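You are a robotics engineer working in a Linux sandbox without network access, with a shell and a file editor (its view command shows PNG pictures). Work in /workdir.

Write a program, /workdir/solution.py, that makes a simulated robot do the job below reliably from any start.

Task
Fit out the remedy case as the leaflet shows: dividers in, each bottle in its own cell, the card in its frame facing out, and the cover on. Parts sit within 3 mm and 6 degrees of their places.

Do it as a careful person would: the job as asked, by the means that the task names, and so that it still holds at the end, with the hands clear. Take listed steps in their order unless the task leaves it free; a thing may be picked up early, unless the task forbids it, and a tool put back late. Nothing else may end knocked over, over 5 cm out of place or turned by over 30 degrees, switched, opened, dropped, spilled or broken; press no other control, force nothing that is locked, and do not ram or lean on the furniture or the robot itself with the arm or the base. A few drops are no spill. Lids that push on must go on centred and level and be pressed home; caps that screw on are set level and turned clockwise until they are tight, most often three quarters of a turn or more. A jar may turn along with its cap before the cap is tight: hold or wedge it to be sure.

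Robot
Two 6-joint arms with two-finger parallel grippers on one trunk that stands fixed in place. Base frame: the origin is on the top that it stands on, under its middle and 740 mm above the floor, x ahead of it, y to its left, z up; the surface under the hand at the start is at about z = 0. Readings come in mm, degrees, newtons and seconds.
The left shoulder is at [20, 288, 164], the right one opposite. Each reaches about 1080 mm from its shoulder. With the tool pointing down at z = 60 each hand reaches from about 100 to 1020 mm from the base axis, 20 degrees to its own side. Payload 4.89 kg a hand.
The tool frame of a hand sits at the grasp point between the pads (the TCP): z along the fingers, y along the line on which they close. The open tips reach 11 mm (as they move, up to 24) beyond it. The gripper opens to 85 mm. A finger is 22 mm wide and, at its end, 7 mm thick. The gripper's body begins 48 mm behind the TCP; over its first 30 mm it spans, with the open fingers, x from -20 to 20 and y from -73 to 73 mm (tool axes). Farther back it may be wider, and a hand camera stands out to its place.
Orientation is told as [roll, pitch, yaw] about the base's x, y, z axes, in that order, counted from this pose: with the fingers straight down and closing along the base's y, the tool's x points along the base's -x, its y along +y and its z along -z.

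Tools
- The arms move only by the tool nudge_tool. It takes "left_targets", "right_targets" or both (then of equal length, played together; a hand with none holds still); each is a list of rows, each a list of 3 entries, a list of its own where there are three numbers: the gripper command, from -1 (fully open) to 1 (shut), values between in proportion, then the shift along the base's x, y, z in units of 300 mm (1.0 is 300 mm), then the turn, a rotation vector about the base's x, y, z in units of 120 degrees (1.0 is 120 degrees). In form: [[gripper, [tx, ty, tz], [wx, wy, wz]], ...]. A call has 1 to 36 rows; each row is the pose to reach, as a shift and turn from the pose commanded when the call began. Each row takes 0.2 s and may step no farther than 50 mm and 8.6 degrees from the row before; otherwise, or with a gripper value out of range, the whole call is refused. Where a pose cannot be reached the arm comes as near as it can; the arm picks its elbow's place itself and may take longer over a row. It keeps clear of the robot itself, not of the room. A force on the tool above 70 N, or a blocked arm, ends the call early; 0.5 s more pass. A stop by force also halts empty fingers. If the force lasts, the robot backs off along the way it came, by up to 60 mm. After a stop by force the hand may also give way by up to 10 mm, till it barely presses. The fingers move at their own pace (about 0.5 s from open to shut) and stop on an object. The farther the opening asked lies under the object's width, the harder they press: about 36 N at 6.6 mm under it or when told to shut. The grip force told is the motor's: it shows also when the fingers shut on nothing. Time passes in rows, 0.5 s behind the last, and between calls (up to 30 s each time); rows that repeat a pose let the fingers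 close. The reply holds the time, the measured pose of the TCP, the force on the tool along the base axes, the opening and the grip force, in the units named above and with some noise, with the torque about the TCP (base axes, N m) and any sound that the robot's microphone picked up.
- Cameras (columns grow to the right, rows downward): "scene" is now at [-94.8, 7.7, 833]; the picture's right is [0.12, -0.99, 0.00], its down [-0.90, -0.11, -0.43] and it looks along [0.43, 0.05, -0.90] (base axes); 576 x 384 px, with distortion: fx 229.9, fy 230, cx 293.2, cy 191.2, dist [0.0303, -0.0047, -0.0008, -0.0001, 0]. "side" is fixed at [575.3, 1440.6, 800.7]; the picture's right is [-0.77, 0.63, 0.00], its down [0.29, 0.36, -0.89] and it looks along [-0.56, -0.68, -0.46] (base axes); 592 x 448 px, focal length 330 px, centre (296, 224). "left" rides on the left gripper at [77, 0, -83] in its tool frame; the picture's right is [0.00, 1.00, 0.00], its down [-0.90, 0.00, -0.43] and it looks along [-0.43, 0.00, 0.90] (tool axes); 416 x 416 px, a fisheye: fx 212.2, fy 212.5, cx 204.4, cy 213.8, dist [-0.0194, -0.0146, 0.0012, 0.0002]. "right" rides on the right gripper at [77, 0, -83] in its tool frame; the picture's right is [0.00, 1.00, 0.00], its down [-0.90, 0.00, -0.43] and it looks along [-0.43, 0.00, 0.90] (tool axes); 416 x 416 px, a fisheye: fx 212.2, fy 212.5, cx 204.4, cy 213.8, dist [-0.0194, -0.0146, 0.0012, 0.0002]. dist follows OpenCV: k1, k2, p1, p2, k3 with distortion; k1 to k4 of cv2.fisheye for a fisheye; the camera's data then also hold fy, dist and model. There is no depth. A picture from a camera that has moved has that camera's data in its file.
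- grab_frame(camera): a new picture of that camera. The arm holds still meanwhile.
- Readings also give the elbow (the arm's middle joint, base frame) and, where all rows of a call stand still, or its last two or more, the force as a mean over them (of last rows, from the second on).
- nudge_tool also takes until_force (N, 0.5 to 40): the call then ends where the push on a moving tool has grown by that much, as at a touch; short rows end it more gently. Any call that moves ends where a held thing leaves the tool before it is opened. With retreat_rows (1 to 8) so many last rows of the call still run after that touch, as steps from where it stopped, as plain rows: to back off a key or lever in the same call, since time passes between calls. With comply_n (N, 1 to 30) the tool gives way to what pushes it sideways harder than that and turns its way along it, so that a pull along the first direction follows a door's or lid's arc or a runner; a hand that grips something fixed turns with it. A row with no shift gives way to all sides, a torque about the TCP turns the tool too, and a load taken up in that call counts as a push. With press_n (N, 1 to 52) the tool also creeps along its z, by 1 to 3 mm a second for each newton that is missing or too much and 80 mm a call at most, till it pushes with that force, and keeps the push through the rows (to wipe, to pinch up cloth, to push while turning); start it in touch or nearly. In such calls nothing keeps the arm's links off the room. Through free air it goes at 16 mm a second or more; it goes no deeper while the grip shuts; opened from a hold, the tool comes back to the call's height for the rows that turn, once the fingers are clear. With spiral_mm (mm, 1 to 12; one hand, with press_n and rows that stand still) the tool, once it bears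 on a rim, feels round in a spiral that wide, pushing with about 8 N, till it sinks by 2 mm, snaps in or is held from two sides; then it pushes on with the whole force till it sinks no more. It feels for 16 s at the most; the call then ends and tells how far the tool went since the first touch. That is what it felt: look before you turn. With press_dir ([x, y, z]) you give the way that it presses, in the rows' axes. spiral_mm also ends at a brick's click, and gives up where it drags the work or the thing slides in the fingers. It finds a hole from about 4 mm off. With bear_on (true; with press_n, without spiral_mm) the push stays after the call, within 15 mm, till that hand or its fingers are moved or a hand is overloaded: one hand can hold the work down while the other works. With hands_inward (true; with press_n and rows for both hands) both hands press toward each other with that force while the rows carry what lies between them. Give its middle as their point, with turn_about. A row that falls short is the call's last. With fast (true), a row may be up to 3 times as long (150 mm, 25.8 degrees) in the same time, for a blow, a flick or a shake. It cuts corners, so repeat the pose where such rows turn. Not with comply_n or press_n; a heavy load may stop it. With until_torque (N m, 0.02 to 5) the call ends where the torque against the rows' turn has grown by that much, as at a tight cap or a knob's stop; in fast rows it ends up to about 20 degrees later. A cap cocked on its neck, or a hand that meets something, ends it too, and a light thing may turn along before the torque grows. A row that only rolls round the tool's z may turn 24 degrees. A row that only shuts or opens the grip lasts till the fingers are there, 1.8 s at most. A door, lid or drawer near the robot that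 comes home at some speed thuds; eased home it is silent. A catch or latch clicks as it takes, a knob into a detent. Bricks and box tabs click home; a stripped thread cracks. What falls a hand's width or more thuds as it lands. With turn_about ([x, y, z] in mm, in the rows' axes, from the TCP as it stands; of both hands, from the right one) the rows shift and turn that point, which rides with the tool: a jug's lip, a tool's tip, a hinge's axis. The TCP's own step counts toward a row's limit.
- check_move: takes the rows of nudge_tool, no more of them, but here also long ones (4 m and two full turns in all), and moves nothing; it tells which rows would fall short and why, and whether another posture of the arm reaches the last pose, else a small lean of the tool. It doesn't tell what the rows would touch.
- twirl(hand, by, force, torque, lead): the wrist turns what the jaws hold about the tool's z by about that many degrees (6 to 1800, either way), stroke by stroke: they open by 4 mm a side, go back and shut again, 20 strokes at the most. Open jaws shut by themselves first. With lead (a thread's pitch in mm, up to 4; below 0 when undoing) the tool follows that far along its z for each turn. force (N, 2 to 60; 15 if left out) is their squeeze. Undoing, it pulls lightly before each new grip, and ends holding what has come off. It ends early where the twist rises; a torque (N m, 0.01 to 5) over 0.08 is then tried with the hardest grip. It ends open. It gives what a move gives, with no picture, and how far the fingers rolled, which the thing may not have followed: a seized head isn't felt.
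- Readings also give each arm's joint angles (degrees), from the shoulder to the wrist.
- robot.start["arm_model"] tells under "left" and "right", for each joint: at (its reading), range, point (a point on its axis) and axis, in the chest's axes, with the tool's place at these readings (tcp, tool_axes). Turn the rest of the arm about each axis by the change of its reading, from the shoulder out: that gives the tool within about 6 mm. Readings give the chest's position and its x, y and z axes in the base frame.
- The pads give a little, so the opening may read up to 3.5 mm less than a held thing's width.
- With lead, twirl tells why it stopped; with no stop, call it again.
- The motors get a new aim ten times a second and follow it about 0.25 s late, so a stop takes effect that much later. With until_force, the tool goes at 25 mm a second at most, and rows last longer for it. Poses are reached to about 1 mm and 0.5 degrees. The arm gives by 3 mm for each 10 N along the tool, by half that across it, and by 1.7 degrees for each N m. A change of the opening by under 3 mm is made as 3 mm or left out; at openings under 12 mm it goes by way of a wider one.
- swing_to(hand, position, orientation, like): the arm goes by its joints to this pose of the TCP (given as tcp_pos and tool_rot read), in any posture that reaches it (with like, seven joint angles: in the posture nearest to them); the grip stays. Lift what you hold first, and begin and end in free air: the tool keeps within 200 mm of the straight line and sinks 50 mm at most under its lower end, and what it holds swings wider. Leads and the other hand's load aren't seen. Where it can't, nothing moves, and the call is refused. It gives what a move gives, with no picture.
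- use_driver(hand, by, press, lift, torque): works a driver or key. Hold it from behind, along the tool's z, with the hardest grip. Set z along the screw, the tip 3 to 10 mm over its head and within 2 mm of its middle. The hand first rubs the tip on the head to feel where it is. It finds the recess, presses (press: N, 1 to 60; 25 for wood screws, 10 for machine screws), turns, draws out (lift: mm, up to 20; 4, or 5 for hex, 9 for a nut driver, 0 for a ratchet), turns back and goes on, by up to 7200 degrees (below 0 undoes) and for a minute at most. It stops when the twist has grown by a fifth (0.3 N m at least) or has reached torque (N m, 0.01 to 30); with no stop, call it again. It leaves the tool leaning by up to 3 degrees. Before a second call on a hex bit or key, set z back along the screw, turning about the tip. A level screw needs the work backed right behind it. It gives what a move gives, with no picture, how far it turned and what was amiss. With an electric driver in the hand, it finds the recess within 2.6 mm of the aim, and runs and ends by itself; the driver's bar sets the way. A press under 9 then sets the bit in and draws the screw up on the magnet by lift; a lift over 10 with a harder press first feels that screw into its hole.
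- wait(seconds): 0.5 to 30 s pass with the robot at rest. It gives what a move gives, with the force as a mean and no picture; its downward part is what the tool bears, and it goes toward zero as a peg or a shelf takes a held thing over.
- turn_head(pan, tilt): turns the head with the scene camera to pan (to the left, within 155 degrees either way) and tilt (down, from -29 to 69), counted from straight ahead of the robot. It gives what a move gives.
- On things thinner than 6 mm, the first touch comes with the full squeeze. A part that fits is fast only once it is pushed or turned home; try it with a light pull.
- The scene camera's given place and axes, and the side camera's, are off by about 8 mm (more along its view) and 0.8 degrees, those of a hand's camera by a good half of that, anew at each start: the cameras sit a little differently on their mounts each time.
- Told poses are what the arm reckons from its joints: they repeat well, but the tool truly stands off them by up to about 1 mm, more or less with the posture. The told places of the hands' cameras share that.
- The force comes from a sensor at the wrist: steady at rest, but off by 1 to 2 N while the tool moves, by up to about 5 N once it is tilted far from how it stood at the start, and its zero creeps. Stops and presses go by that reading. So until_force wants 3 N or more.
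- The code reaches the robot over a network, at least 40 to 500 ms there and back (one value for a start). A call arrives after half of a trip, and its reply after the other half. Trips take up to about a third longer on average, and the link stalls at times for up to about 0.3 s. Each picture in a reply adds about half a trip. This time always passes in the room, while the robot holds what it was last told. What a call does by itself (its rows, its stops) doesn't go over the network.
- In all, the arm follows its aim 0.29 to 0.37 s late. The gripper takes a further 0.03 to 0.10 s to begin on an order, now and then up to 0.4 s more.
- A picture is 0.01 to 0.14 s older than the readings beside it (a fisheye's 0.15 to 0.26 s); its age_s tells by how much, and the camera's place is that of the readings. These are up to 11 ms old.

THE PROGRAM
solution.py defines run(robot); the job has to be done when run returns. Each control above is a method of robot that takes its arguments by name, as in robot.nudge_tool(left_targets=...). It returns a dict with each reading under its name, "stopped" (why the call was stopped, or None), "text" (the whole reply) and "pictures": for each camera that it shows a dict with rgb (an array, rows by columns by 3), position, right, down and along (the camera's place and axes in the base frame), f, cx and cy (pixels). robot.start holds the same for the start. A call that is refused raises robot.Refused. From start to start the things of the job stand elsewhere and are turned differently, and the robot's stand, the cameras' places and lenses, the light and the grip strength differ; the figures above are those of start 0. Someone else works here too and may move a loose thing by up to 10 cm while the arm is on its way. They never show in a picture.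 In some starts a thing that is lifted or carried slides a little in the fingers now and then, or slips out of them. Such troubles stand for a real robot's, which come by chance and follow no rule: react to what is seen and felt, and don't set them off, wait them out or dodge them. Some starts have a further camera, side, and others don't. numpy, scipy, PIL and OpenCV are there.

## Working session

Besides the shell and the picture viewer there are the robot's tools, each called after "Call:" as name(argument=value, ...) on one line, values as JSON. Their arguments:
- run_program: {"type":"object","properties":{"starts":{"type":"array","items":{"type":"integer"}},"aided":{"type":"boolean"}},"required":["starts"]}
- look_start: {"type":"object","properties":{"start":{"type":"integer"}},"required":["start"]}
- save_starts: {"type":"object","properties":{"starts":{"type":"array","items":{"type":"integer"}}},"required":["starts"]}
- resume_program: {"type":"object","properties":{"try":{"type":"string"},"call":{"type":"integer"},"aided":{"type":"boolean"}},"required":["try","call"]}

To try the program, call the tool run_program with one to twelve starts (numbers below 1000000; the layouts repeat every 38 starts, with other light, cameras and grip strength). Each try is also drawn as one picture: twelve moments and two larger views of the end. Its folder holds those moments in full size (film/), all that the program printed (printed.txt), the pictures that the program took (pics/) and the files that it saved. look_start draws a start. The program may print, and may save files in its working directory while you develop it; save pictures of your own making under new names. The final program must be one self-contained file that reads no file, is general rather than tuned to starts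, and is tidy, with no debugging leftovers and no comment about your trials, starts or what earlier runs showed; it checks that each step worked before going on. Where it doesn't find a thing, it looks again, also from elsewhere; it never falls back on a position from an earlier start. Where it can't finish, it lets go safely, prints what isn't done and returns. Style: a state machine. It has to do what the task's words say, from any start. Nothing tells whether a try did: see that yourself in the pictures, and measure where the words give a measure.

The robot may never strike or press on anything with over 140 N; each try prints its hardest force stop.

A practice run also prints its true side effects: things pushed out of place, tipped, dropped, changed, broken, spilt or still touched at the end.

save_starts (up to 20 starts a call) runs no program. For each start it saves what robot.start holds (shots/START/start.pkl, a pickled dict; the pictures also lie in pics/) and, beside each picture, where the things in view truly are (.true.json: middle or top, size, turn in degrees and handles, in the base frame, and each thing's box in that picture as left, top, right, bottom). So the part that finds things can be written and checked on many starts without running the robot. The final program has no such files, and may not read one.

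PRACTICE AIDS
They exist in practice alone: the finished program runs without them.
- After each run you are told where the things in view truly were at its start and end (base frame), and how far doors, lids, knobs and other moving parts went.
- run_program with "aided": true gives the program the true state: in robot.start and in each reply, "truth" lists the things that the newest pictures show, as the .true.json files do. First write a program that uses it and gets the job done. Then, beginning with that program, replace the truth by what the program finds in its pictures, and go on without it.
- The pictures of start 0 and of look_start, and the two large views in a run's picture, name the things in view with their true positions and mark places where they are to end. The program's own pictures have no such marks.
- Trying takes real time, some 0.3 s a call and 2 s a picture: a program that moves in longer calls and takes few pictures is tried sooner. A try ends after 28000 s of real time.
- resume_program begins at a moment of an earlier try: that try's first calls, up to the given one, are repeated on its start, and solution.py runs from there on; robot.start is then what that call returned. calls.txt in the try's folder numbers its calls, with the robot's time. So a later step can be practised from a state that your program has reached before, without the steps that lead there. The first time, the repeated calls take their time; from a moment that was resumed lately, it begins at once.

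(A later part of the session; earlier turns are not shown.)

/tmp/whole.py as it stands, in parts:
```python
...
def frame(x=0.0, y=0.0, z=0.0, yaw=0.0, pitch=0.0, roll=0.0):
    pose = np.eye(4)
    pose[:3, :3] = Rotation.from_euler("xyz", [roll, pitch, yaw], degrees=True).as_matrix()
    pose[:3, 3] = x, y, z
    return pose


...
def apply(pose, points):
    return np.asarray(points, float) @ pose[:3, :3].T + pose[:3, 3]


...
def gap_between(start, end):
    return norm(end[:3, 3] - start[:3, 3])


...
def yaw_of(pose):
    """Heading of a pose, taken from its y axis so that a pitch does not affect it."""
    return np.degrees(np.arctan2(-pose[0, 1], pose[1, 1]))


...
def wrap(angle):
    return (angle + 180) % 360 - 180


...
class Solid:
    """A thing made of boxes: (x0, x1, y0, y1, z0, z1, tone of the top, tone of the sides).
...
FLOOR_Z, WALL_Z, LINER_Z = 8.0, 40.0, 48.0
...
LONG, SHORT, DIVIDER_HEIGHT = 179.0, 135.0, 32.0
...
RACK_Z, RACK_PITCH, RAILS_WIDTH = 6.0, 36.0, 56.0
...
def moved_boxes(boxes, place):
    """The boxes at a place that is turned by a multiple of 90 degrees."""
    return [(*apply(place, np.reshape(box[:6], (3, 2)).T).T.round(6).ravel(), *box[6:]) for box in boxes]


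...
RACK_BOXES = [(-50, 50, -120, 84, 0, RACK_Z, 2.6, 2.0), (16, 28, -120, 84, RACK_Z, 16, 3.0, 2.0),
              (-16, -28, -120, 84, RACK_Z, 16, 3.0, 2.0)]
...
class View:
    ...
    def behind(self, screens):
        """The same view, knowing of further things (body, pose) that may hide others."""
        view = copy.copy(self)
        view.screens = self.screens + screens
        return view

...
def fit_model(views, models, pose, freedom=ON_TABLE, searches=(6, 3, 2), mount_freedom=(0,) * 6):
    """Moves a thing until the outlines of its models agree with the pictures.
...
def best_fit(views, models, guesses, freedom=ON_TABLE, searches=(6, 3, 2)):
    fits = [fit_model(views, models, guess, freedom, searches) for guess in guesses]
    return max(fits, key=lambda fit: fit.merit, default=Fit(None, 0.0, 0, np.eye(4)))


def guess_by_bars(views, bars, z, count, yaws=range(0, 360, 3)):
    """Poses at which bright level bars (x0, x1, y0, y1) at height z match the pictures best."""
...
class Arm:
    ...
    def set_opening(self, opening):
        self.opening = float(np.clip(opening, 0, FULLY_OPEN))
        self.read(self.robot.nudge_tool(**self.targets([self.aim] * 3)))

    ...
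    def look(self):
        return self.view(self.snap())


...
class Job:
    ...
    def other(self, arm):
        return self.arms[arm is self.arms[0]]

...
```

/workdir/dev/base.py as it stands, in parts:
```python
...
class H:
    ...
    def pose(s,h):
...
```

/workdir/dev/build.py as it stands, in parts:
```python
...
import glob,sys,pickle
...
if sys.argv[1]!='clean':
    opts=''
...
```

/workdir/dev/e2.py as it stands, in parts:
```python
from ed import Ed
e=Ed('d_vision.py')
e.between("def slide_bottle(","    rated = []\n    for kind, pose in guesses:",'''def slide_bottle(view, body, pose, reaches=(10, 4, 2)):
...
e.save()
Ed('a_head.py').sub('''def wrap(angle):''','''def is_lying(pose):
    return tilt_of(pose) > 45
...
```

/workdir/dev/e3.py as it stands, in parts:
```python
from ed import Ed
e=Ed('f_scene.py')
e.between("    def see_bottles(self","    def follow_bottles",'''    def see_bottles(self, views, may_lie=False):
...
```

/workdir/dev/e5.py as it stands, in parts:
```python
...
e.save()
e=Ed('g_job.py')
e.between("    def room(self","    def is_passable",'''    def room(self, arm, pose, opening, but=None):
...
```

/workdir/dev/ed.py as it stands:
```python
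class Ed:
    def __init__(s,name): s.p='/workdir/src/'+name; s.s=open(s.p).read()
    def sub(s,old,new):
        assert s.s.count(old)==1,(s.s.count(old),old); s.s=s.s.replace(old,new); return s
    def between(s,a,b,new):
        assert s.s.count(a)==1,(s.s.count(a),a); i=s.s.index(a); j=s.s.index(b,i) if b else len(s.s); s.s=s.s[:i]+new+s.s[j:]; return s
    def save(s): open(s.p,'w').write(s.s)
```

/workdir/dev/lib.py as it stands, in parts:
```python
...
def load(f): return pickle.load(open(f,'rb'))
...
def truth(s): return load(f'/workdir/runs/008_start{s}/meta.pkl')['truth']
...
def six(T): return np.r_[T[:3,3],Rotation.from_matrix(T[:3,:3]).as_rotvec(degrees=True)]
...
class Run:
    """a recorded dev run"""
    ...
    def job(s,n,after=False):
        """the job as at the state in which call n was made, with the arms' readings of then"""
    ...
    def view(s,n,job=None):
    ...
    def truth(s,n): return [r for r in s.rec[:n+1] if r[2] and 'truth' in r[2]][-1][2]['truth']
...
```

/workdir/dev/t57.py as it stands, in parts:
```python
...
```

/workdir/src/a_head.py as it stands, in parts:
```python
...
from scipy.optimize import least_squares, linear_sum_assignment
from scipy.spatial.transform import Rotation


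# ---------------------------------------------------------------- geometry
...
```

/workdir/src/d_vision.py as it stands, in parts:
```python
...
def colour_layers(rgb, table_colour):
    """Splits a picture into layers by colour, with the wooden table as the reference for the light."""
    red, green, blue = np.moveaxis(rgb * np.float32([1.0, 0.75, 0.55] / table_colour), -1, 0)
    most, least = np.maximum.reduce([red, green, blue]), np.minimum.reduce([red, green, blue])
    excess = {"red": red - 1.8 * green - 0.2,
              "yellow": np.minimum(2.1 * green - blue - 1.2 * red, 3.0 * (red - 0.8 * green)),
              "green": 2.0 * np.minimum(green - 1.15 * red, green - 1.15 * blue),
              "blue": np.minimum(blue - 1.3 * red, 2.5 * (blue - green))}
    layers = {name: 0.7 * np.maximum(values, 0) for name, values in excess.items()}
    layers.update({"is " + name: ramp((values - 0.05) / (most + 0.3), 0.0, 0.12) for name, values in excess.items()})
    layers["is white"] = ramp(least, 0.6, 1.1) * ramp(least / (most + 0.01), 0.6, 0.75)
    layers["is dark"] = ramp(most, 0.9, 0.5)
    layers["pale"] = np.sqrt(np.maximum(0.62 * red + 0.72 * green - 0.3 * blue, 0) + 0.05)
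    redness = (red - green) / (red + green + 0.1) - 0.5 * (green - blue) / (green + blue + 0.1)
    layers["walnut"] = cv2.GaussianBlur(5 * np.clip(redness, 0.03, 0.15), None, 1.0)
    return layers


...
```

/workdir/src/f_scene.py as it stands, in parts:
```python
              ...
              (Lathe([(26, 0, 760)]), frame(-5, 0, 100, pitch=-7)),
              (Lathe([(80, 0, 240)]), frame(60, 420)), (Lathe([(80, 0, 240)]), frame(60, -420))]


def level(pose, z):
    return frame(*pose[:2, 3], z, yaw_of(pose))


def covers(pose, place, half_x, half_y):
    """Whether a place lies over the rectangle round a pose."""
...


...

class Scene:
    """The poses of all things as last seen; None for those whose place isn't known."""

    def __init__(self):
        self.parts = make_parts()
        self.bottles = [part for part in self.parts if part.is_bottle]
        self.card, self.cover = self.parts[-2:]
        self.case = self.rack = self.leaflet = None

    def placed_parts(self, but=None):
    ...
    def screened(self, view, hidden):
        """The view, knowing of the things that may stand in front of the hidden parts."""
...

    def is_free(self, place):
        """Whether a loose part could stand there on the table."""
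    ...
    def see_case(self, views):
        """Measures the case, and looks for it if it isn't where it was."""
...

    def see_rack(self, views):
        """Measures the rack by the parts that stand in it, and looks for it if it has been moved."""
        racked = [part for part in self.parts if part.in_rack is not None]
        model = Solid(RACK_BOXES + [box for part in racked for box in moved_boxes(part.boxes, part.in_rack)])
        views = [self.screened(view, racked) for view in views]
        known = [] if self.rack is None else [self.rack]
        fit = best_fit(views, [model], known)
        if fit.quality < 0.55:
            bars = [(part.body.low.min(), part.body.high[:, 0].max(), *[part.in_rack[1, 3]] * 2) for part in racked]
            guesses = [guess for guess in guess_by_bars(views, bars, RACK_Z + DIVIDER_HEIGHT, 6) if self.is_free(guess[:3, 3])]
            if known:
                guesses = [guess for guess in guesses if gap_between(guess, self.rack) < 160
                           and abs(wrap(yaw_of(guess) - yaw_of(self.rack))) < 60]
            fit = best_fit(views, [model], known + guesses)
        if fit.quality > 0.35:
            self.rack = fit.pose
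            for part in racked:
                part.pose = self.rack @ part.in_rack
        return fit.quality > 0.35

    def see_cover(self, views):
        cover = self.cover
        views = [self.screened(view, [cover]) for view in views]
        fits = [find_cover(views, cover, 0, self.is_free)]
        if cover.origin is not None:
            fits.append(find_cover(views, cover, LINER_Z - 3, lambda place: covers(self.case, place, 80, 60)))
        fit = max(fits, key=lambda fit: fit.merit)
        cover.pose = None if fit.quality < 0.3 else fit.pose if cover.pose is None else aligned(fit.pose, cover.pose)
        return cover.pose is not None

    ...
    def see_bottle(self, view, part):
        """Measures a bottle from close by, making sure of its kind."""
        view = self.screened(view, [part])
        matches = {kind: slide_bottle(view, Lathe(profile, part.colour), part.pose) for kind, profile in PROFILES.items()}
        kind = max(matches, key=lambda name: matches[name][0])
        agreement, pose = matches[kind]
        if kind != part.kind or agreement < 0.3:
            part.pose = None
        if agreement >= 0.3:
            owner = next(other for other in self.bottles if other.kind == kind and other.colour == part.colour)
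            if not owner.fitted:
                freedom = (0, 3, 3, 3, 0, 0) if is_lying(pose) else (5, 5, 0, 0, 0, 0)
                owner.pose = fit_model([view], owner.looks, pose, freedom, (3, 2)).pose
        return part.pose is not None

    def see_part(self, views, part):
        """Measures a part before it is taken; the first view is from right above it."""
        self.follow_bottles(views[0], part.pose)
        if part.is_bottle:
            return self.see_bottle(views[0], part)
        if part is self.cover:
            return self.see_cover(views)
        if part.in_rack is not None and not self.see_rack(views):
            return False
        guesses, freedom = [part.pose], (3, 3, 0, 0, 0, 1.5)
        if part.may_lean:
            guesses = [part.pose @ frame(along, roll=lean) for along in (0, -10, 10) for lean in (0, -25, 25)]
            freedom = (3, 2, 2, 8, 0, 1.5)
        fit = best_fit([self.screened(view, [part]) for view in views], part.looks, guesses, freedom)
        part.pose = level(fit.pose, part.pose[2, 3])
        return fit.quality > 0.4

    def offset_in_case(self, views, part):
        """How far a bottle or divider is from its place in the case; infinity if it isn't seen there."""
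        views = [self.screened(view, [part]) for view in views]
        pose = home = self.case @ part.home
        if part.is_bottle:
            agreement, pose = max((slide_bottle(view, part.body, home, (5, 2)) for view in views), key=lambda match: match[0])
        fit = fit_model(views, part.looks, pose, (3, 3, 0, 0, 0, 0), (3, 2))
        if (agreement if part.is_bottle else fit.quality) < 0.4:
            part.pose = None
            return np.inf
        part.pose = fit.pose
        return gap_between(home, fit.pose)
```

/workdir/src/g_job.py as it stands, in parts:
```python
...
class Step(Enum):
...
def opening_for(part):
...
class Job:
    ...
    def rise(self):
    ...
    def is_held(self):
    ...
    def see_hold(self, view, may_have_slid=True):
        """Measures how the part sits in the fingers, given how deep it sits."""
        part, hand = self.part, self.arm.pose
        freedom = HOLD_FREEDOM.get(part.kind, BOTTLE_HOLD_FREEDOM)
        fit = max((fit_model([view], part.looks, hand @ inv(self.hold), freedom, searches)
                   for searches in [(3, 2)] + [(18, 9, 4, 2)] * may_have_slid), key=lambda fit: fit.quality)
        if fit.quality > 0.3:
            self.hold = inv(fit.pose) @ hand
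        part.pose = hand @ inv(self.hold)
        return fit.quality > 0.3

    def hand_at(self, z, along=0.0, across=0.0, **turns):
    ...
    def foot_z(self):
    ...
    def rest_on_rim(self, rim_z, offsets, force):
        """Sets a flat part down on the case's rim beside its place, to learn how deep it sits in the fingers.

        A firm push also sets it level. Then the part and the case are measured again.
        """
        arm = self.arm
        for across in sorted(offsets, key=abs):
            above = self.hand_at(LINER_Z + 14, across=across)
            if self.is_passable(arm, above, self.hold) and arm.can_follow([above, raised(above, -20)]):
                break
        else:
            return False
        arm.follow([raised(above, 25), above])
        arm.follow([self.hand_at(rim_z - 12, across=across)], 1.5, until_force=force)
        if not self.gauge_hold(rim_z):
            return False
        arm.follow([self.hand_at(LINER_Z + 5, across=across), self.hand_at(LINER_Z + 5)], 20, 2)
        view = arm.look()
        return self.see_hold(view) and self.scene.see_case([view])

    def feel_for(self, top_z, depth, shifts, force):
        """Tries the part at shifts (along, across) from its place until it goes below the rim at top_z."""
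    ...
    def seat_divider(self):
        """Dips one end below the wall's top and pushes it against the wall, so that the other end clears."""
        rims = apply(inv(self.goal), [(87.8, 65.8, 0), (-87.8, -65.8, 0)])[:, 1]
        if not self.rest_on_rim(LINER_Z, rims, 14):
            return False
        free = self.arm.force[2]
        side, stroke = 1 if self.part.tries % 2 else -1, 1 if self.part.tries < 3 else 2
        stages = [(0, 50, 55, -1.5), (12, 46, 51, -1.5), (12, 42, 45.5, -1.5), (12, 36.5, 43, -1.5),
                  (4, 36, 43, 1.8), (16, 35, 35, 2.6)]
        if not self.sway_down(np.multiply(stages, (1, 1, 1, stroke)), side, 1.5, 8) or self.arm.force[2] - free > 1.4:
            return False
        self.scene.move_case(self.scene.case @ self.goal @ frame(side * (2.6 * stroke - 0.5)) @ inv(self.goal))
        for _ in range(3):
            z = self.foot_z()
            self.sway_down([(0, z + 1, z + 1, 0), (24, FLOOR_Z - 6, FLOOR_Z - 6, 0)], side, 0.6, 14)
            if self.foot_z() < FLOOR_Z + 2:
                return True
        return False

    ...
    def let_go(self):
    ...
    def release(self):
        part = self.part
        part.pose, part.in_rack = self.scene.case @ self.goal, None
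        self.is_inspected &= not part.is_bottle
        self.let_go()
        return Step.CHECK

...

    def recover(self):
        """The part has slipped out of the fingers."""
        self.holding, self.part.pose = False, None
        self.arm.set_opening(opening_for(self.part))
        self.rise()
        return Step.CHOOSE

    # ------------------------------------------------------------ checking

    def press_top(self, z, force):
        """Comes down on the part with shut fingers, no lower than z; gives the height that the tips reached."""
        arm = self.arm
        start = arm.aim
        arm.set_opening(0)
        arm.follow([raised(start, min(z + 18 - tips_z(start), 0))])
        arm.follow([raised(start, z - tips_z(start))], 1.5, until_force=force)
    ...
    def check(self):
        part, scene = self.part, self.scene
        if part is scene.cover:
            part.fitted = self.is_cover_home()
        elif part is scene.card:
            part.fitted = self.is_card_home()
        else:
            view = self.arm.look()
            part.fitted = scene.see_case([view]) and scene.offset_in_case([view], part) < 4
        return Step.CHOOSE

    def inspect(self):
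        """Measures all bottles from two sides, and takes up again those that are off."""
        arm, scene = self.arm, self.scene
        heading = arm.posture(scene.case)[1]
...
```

```bash
cd /workdir/dev; cp -r ../src /tmp/src_030; python3 t57.py > /tmp/before.txt; python3 - <<'E'
from ed import Ed
Ed('d_vision.py').sub('''excess = {"red": red - 1.8 * green - 0.2,''','''excess = {"red": np.maximum(red - 1.8 * green - 0.2, red - 1.3 * green - 0.4),''').save()
E
python3 t57.py > /tmp/after.txt; grep red /tmp/before.txt; echo; grep red /tmp/after.txt
```

```text
('approach', 'red', 'dropper') 75 [0.8  0.97] margin 0.37 0.76@020:28#177 0.77@030:47#177 0.78@026:30#179
('approach', 'red', 'pill') 65 [0.23 0.76] margin 0.08 0.20@030:47#428 0.21@030:47#604 0.22@030:47#368
('approach', 'red', 'spray') 68 [0.7  0.81] margin 0.33 0.63@021:18#286 0.67@020:27#285 0.68@025:3#566
('check', 'red', 'dropper') 64 [1.02 1.06] margin 0.90 0.90@023:31#233 1.00@020:15#215 1.01@030:47#190
('check', 'red', 'pill') 58 [0.76 0.8 ] margin 0.74 0.74@021:18#424 0.75@021:18#384 0.76@023:33#561
('check', 'red', 'spray') 56 [0.74 0.83] margin 0.71 0.71@021:18#299 0.73@026:16#427 0.73@021:35#295

('approach', 'red', 'dropper') 75 [0.82 0.98] margin 0.37 0.78@020:28#177 0.80@026:30#179 0.81@020:30#177
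('approach', 'red', 'pill') 65 [0.73 0.79] margin 0.08 0.61@021:18#371 0.69@020:29#569 0.70@020:25#366
('approach', 'red', 'spray') 68 [0.72 0.82] margin 0.33 0.63@021:18#286 0.68@020:27#285 0.71@030:42#283
('check', 'red', 'dropper') 64 [1.03 1.08] margin 0.90 0.90@023:31#233 1.01@020:15#215 1.02@030:53#196
('check', 'red', 'pill') 58 [0.78 0.81] margin 0.75 0.75@023:33#561 0.77@030:53#389 0.77@023:14#612
('check', 'red', 'spray') 56 [0.74 0.84] margin 0.72 0.72@021:18#299 0.74@021:35#295 0.74@026:16#427
```

```bash
cd /workdir/dev; python3 - <<'E'
from ed import Ed
e=Ed('f_scene.py')
e.between('''    def see_rack(self, views):''','''    def see_cover(self''','''    def rate_rack(self, views, rack, racked):
        """How well the parts show in a rack at this pose, each free to lean in its slot."""
        poses = [(part.body, rack @ part.in_rack) for part in racked]
        fits = [fit_model([view.behind(poses[:index] + poses[index + 1:]) for view in views], part.looks, poses[index][1],
                          IN_SLOT, (4, 2)) for index, part in enumerate(racked)]
        return np.average([fit.quality for fit in fits], weights=[min(fit.count, 20) + 1 for fit in fits])

    def see_rack(self, views):
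        """Measures the rack by the parts that stand in it, and looks for it if it has been moved."""
        racked = [part for part in self.parts if part.in_rack is not None]
        model = Solid(RACK_BOXES + [box for part in racked for box in moved_boxes(part.boxes, part.in_rack)])
        views = [self.screened(view, racked) for view in views]
        rating, rack = 0.0, None
        if self.rack is not None:
            rack = fit_model(views, [model], self.rack).pose
            rating = self.rate_rack(views, rack, racked) + 0.1
        if rating < 0.8:
            bars = [(part.body.low.min(), part.body.high[:, 0].max(), *[part.in_rack[1, 3]] * 2) for part in racked]
            guesses = [guess for guess in guess_by_bars(views, bars, RACK_Z + DIVIDER_HEIGHT, 6)
                       if self.is_free(guess[:3, 3]) and (self.rack is None or gap_between(guess, self.rack) < 160
                                                          and abs(wrap(yaw_of(guess) - yaw_of(self.rack))) < 60)]
            fits = heapq.nlargest(3, (fit_model(views, [model], guess) for guess in guesses), key=lambda fit: fit.merit)
            rating, rack = max([(rating, rack)] + [(self.rate_rack(views, fit.pose, racked), fit.pose) for fit in fits],
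                               key=lambda entry: entry[0])
        if rating > 0.45:
            self.rack = rack
            for part in racked:
                part.pose = rack @ part.in_rack
        return rating > 0.45

''')
e.sub('''

def level(pose, z):''','''# How far a part may be off in its slot of the rack, along and about its own axes.
IN_SLOT = (3, 2, 0, 6, 0, 0.5)


def level(pose, z):''').sub('''frame(60, -420))]# How''','''frame(60, -420))]
# How''') if False else None
e.sub('''frame(60, -420))]
''','''frame(60, -420))]
# How far a part may be off in its slot of the rack, along and about its own axes.
IN_SLOT = (3, 2, 0, 6, 0, 0.5)
''')
e.save()
E
cat > t60.py <<'E'
"""collects rack views (approach of flat parts) and rates the true pose and its aliases"""
from lib import *
def collect():
    out=[]
    for d in sorted(glob.glob('/workdir/runs/0[23]*')):
        name=os.path.basename(d)
        if name[:3] in ('022','027','028'): continue
        try: r=Run(name)
        except Exception: continue
        if 'left_tcp_pos' not in r.rec[0][2] or r.states[0][0]!=0: continue
        for i,(n,step,blob) in enumerate(r.states[:-1]):
            if step!='approach': continue
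            st=pickle.loads(blob); k=st['part']
            if not (k<5 or k==17): continue
            if name=='030_start50' and n>77: continue
            pics=[m for m in range(n+1,r.states[i+1][0]+1) if r.rec[m][0]=='grab_frame']
            if pics: out.append((name,pics))
    return out
_R={}
def one(e):
    name,pics=e
    if name not in _R: _R.clear(); _R[name]=Run(name)
    r=_R[name]
    try: job=r.job(pics[0]); views=[r.view(m,r.job(m)) for m in pics]
    except Exception as x: return None
    sc=job.scene
    if job.part.in_rack is None: return None
    racked=[p for p in sc.parts if p.in_rack is not None]
    old=sc.rack.copy(); t=time.time(); ok=sc.see_rack(views); t=time.time()-t
    vs=[sc.screened(v,racked) for v in views]
    rates=[sc.rate_rack(vs,sc.rack@frame(0,k*36),racked) for k in (0,-1,1)]
    after=r.after(pics[-1])['scene']['rack']
    return name,pics[0],len(racked),ok,np.round(rates,2),round(gap_between(old,sc.rack),1),round(gap_between(after,sc.rack),1),round(t,1)
if __name__=='__main__':
    from multiprocessing import Pool
    D=collect(); print(len(D))
    R=[x for x in Pool(2).map(one,D,12) if x]
    pickle.dump(R,open('/tmp/rack.pkl','wb'))
    for k in range(1,7):
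        a=np.array([x[4] for x in R if x[2]==k]); print(k,len(a),'true',np.percentile(a[:,0],[0,5,50]),'alias',np.percentile(a[:,1:].max(1),[50,95,100]),'margin',(a[:,0]-a[:,1:].max(1)).min())
    for x in R:
        if not x[3] or x[4][0]<0.65 or x[6]>3 or x[5]>8: print(x)
E
time python3 t60.py
```

```text
511
1 52 true [0.71 0.78 0.89] alias [0.25 0.42 0.52] margin 0.44999999999999996
2 110 true [0.53 0.69 0.9 ] alias [0.54 0.57 0.61] margin 0.030000000000000027
3 84 true [0.7  0.86 0.91] alias [0.7  0.77 0.79] margin 0.06999999999999995
4 82 true [0.86 0.88 0.91] alias [0.69 0.73 0.74] margin 0.15000000000000002
5 87 true [0.8  0.85 0.89] alias [0.75 0.79 0.81] margin 0.07999999999999996
6 96 true [0.72 0.74 0.88] alias [0.74 0.78 0.81] margin 0.06999999999999995
('024_start14', 380, 2, np.True_, array([0.81, 0.52, 0.41]), np.float64(101.9), np.float64(0.0), 1.5)
('024_start14', 527, 2, np.True_, array([0.53, 0.19, 0.41]), np.float64(5.4), np.float64(0.0), 1.5)
('024_start14', 567, 2, np.True_, array([0.53, 0.24, 0.5 ]), np.float64(4.4), np.float64(0.0), 1.6)
('024_start30', 405, 2, np.True_, array([0.64, 0.3 , 0.29]), np.float64(0.4), np.float64(0.0), 1.1)
('030_start50', 77, 5, np.True_, array([0.8 , 0.68, 0.65]), np.float64(2.0), np.float64(36.2), 0.4)
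('030_start50', 81, 5, np.True_, array([0.85, 0.7 , 0.73]), np.float64(36.2), np.float64(36.0), 1.7)
real	3m9.831s
user	5m50.166s
sys	0m5.481s
```

```bash
cd /workdir/dev; cat > t61.py <<'E'
from t60 import *
def per(sc,views,rack,racked):
    poses = [(part.body, rack @ part.in_rack) for part in racked]
    fits = [fit_model([view.behind(poses[:index] + poses[index + 1:]) for view in views], part.looks, poses[index][1], IN_SLOT, (4, 2)) for index, part in enumerate(racked)]
    return [(f.quality,f.count) for f in fits]
def two(e):
    name,pics=e
    if name not in _R2: _R2.clear(); _R2[name]=Run(name)
    r=_R2[name]
    try: job=r.job(pics[0]); views=[r.view(m,r.job(m)) for m in pics]
    except Exception as x: return None
    sc=job.scene
    if job.part.in_rack is None: return None
    racked=[p for p in sc.parts if p.in_rack is not None]
    sc.see_rack(views); vs=[sc.screened(v,racked) for v in views]
    return name,pics[0],[per(sc,vs,sc.rack@frame(0,k*36),racked) for k in (0,-1,1)]
_R2={}
if __name__=='__main__':
    from multiprocessing import Pool
    R=[x for x in Pool(2).map(two,collect(),12) if x]; pickle.dump(R,open('/tmp/rack2.pkl','wb'))
E
python3 t61.py; python3 - <<'E'
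import pickle,numpy as np
R=pickle.load(open('/tmp/rack2.pkl','rb'))
for k in (6,5,3,2):
    X=[x for x in R if len(x[2][0])==k]; X.sort(key=lambda x:min(q for q,n in x[2][0]))
    for x in X[:3]+X[len(X)//2:len(X)//2+1]:
        print(x[0],x[1],' | '.join(' '.join('%.2f/%d'%p for p in h) for h in x[2]))
E
```

```text
030_start55 108 0.18/414 0.86/480 0.86/361 0.89/370 0.85/397 0.72/157 | 0.86/480 0.63/472 0.89/370 0.85/397 0.26/374 0.26/143 | 0.17/480 0.18/414 0.76/364 0.86/361 0.89/370 0.37/159
030_start55 222 0.19/370 0.85/478 0.87/369 0.89/374 0.85/401 0.73/163 | 0.85/478 0.64/465 0.89/374 0.85/401 0.27/380 0.26/145 | 0.15/477 0.19/370 0.79/363 0.87/369 0.89/374 0.34/158
030_start55 260 0.19/426 0.87/480 0.87/364 0.89/372 0.86/395 0.74/165 | 0.87/480 0.66/456 0.89/372 0.86/395 0.27/412 0.26/142 | 0.16/486 0.19/426 0.77/368 0.87/364 0.89/372 0.35/153
021_start34 52 0.97/106 0.92/84 0.93/104 0.88/108 0.88/129 0.76/49 | 0.92/84 0.70/128 0.88/108 0.88/129 0.38/141 0.41/50 | 0.18/83 0.97/106 0.89/60 0.93/104 0.88/108 0.71/47
030_start50 77 0.47/122 1.00/50 0.89/91 0.88/95 0.79/47 | 0.67/67 0.89/91 0.88/95 0.42/130 0.52/46 | 0.10/82 0.54/94 1.00/50 0.89/91 0.73/40
029_start2 77 0.98/102 0.87/38 0.92/91 0.88/96 0.54/46 | 0.63/63 0.92/91 0.88/96 0.38/105 0.10/50 | 0.24/73 0.95/72 0.87/38 0.92/91 0.69/43
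021_start2 77 1.00/103 0.96/50 0.91/93 0.86/94 0.56/49 | 0.56/77 0.91/93 0.86/94 0.37/102 0.03/49 | 0.23/75 0.94/72 0.96/50 0.91/93 0.73/41
020_start15 77 0.98/104 1.00/49 0.93/95 0.90/98 0.74/48 | 0.66/69 0.93/95 0.90/98 0.31/122 0.39/46 | 0.31/79 0.95/72 1.00/49 0.93/95 0.71/44
025_start1 127 0.38/107 0.99/67 0.74/41 | 0.99/67 0.56/121 0.14/48 | 0.25/70 0.38/107 0.86/25
025_start24 129 1.00/102 0.95/55 0.63/46 | 0.95/55 0.48/99 0.08/49 | 0.15/61 1.00/102 0.98/17
026_start24 127 1.00/95 1.00/54 0.64/45 | 1.00/54 0.48/102 0.10/47 | 0.23/60 1.00/95 0.94/17
024_start1 256 1.00/101 0.94/68 0.78/45 | 0.94/68 0.45/124 0.24/48 | 0.27/67 1.00/101 0.80/25
024_start14 567 0.94/74 0.12/34 | 0.24/92 0.25/42 | 0.09/107 0.91/42
024_start14 527 0.93/74 0.13/34 | 0.26/91 0.12/33 | 0.07/107 0.76/40
024_start30 391 0.45/72 0.95/39 | 0.48/82 0.24/49 | 0.15/88 0.29/43
024_start34 337 1.00/73 0.82/44 | 0.51/111 0.19/50 | 0.13/108 0.96/44
```

```bash
cd /workdir/dev; cat > t62.py <<'E'
from lib import *
for name,n in (('030_start50',77),('030_start50',52),('029_start2',77),('025_start1',127)):
    r=Run(name); job=r.job(n); v=r.view(n,job); sc=job.scene; part=job.part
    racked=[p for p in sc.parts if p.in_rack is not None]
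    model = Solid(RACK_BOXES + [box for p in racked for box in moved_boxes(p.boxes, p.in_rack)])
    vs=[sc.screened(v,racked)]
    rack=fit_model(vs,[model],sc.rack).pose
    print(name,n,[ (t['centre'],t['tilt']) for t in r.truth(n) if 'divider' in t['name'] and norm(np.array(t['centre'][:2])-part.pose[:2,3])<15])
    for lean,se in ((0,(4,2)),(0,(6,3,2)),(8,(4,2)),(-8,(4,2)),(8,(6,3,2)),(-8,(6,3,2))):
        f=fit_model([sc.screened(v,[part])],part.looks,rack@part.in_rack@frame(roll=lean),IN_SLOT,se)
        print('  ',lean,se,'%.2f'%f.quality,f.count,six(inv(rack@part.in_rack)@f.pose),apply(f.pose,[0,0,16]))
E
python3 t62.py
```

```text
030_start50 77 [([399.0, 363.0, 22.0], 8)]
   0 (4, 2) 0.47 122 [-1.49  2.31  0.   -0.08  0.    0.04] [397.78 363.92  22.  ]
   0 (6, 3, 2) 0.80 140 [ 0.1   3.54  0.   -3.5   0.    0.17] [399.83 362.17  21.97]
   8 (4, 2) 0.24 138 [-0.56 -2.41 -0.34  2.67  0.   -0.02] [392.23 363.44  21.64]
   -8 (4, 2) 0.92 153 [-0.05  2.31 -0.32 -8.22  0.01  0.17] [399.92 362.3   21.51]
   8 (6, 3, 2) 0.59 155 [-0.18  6.69  0.94  6.11 -0.01  0.11] [400.32 362.4   22.85]
   -8 (6, 3, 2) 0.91 151 [-0.06  2.28 -0.32 -8.27  0.01  0.16] [399.91 362.32  21.51]
030_start50 52 [([433.0, 361.0, 22.0], 0)]
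   0 (4, 2) 0.95 129 [ 0.35  0.05  0.   -0.16  0.    0.07] [433.31 359.92  22.  ]
   0 (6, 3, 2) 0.95 126 [ 0.35  0.02  0.   -0.28  0.    0.08] [433.32 359.92  22.  ]
   8 (4, 2) 0.96 150 [ 0.4   0.79  0.11  1.37 -0.01  0.15] [433.62 359.85  22.11]
   -8 (4, 2) 0.95 131 [ 0.34 -0.07  0.01 -0.46  0.    0.07] [433.28 359.92  22.01]
   8 (6, 3, 2) 0.96 153 [ 0.38  0.79  0.11  1.38 -0.01  0.14] [433.62 359.86  22.11]
   -8 (6, 3, 2) 0.95 127 [ 0.34 -0.04  0.01 -0.47  0.01  0.08] [433.31 359.92  22.01]
029_start2 77 [([318.0, 377.0, 22.0], 0)]
   0 (4, 2) 0.98 102 [0.01 0.12 0.   0.19 0.   0.01] [319.21 377.23  22.  ]
   0 (6, 3, 2) 0.98 131 [0.01 0.23 0.   0.42 0.   0.04] [319.25 377.24  22.  ]
   8 (4, 2) 0.98 129 [ 0.02  0.31  0.04  0.68 -0.    0.02] [319.27 377.24  22.04]
   -8 (4, 2) 0.98 169 [ 0.02 -0.51  0.07 -0.96 -0.   -0.03] [318.92 377.15  22.07]
   8 (6, 3, 2) 0.98 131 [ 0.    0.3   0.04  0.61 -0.    0.04] [319.27 377.25  22.04]
   -8 (6, 3, 2) 0.99 165 [ 0.01 -0.49  0.07 -0.9  -0.   -0.03] [318.92 377.16  22.07]
025_start1 127 [([311.0, 431.0, 22.0], 8)]
   0 (4, 2) 0.38 107 [-0.28 -0.32  0.   -7.24 -0.   -0.02] [312.54 431.36  21.87]
   0 (6, 3, 2) 0.98 113 [ 0.06 -0.1   0.   -7.43  0.   -0.28] [312.71 430.97  21.87]
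   8 (4, 2) 0.44 106 [-1.57 -0.03 -0.    2.5   0.   -0.05] [310.52 433.23  21.98]
   -8 (4, 2) 0.96 115 [ 0.24 -0.12  0.02 -7.49 -0.02 -0.29] [312.66 430.8   21.88]
   8 (6, 3, 2) 0.59 117 [-2.8   5.22  0.73  9.62  0.02 -0.25] [314.   433.59  22.51]
   -8 (6, 3, 2) 0.96 115 [ 0.24 -0.12  0.02 -7.49 -0.02 -0.29] [312.66 430.8   21.88]
```

```bash
cd /workdir/dev; python3 - <<'E'
from ed import Ed
e=Ed('f_scene.py')
e.sub('''# How far a part may be off in its slot of the rack, along and about its own axes.
IN_SLOT = (3, 2, 0, 6, 0, 0.5)
''','')
e.sub('''class Scene:
''','''def fit_in_slot(views, part, pose):
    """Fits a flat part that stands in a slot, in which it may lean a little."""
    freedom = (3, 3, 0, 5, 0, 1.5)
    fit = fit_model(views, part.looks, pose, freedom, (4, 2))
    return fit if fit.quality > 0.8 else best_fit(views, part.looks, [pose @ frame(roll=lean) for lean in (0, -8, 8)], freedom)


def rate_rack(views, rack, racked):
    """How well every one of the parts shows in a rack at this pose."""
    qualities = []
    for part in racked:
        others = [(other.body, rack @ other.in_rack) for other in racked if other is not part]
        fit = fit_in_slot([view.behind(others) for view in views], part, rack @ part.in_rack)
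        qualities.append(max(fit.quality, 0.15) if fit.count >= 15 else 0.5)
    return gmean(qualities)


class Scene:
''')
e.between('''    def rate_rack(self, views''','''    def see_rack(self''','')
e.between('''        rating, rack = 0.0, None''','''    def see_cover(self''','''        rating, rack = 0.0, None
        if self.rack is not None:
            rack = fit_model(views, [model], self.rack).pose
            rating = rate_rack(views, rack, racked) + 0.05
        if rating < 0.85:
            bars = [(part.body.low.min(), part.body.high[:, 0].max(), *[part.in_rack[1, 3]] * 2) for part in racked]
            guesses = [guess for guess in guess_by_bars(views, bars, RACK_Z + DIVIDER_HEIGHT, 6) if self.is_free(guess[:3, 3])]
            if self.rack is not None:
                guesses = [guess for guess in guesses if gap_between(guess, self.rack) < 160
                           and abs(wrap(yaw_of(guess) - yaw_of(self.rack))) < 60]
            fits = heapq.nlargest(3, (fit_model(views, [model], guess) for guess in guesses), key=lambda fit: fit.merit)
            rating, rack = max([(rating, rack)] + [(rate_rack(views, fit.pose, racked), fit.pose) for fit in fits],
                               key=lambda entry: entry[0])
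        if rating > 0.35:
            self.rack = rack
            for part in racked:
                part.pose = rack @ part.in_rack
        return rating > 0.35

''')
e.between('''        guesses, freedom = [part.pose], (3, 3, 0, 0, 0, 1.5)''','''        part.pose = level(fit.pose, part.pose[2, 3])''','''        views = [self.screened(view, [part]) for view in views]
        if part.may_lean:
            guesses = [part.pose @ frame(along, roll=lean) for along in (0, -10, 10) for lean in (0, -25, 25)]
            fit = best_fit(views, part.looks, guesses, (3, 2, 2, 8, 0, 1.5))
        else:
            fit = fit_in_slot(views, part, part.pose)
''')
e.save()
Ed('a_head.py').sub('''from scipy.spatial.transform import Rotation
''','''from scipy.spatial.transform import Rotation
from scipy.stats import gmean
''').save()
E
sed -i 's/sc.rate_rack(/rate_rack(/' t60.py; time python3 t60.py
```

```text
511
1 52 true [0.73 0.79 0.88] alias [0.36 0.49 0.6 ] margin 0.39
2 110 true [0.67 0.74 0.91] alias [0.52 0.63 0.67] margin 0.18999999999999995
3 84 true [0.85 0.86 0.9 ] alias [0.66 0.73 0.75] margin 0.17000000000000004
4 82 true [0.85 0.87 0.91] alias [0.71 0.78 0.8 ] margin 0.07999999999999996
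5 87 true [0.81 0.86 0.89] alias [0.71 0.75 0.77] margin 0.14
6 96 true [0.67 0.68 0.88] alias [0.69 0.75 0.8 ] margin 0.08000000000000007
('024_start14', 380, 2, np.True_, array([0.83, 0.64, 0.35]), np.float64(101.9), np.float64(0.0), 2.7)
('030_start50', 77, 5, np.True_, array([0.89, 0.67, 0.69]), np.float64(2.0), np.float64(36.2), 0.6)
('030_start50', 81, 5, np.True_, array([0.92, 0.71, 0.73]), np.float64(36.2), np.float64(36.0), 3.5)
real	7m45.341s
user	14m15.339s
sys	0m5.800s
```

```bash
cd /workdir/dev; python3 - <<'E'
from ed import Ed
e=Ed('f_scene.py')
e.sub('if rating < 0.85:','if rating < 0.88:')
e.between('''        if kind != part.kind or agreement < 0.3:''','''            owner = next(''','''        is_seen = agreement > (0.3 if part.tries < 4 else 0.15)
        if kind != part.kind or not is_seen:
            part.pose = None
        if is_seen:
''')
e.save()
e=Ed('g_job.py')
e.sub('''        view = arm.look()
        return self.see_hold(view) and self.scene.see_case([view])
''','''        view = arm.look()
        self.see_hold(view)
        return self.scene.see_case([view])
''')
e.sub('''        part.pose = hand @ inv(self.hold)
        return fit.quality > 0.3
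''','''        part.pose = hand @ inv(self.hold)
''')
e.sub('''            if self.foot_z() < FLOOR_Z + 2:
                return True''','''            if self.foot_z() < FLOOR_Z + 2 or not self.is_held():
                return True''')
e.sub('''        part.pose, part.in_rack = self.scene.case @ self.goal, None
        self.is_inspected &= not part.is_bottle
        self.let_go()''','''        part.pose, part.in_rack = self.scene.case @ self.goal, None
        self.let_go()''')
e.between('''    def recover(self):''','''    # ------------------------------------------------------------ checking''','''    def recover(self):
        """The part has slipped out of the fingers. If that was over its place, it may have fallen home."""
        arm, part = self.arm, self.part
        home = self.scene.case @ part.home
        is_over_home = covers(home, (arm.pose @ inv(self.hold))[:3, 3], 15, 15)
        self.holding, part.pose = False, home if is_over_home else None
        arm.set_opening(opening_for(part) - 4)
        self.rise()
        if is_over_home and part.kind == "divider":
            self.press_top(WALL_Z - 3, 12)
        return Step.CHECK if is_over_home else Step.CHOOSE

''')
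e.sub('''            part.fitted = scene.see_case([view]) and scene.offset_in_case([view], part) < 4
        return Step.CHOOSE
''','''            part.fitted = scene.see_case([view]) and scene.offset_in_case([view], part) < 4
        if part.fitted:
            part.in_rack = None
        self.is_inspected &= not part.is_bottle
        return Step.CHOOSE
''')
e.save()
E
grep -n "see_hold" ../src/*.py
```

```text
../src/g_job.py:389:                self.see_hold(arm.look(), may_have_slid=False)
../src/g_job.py:402:    def see_hold(self, view, may_have_slid=True):
../src/g_job.py:489:        self.see_hold(view)
../src/g_job.py:551:        self.see_hold(arm.look())
```

```bash
cd /workdir; python3 dev/build.py dev
```

```text
(no output)
```

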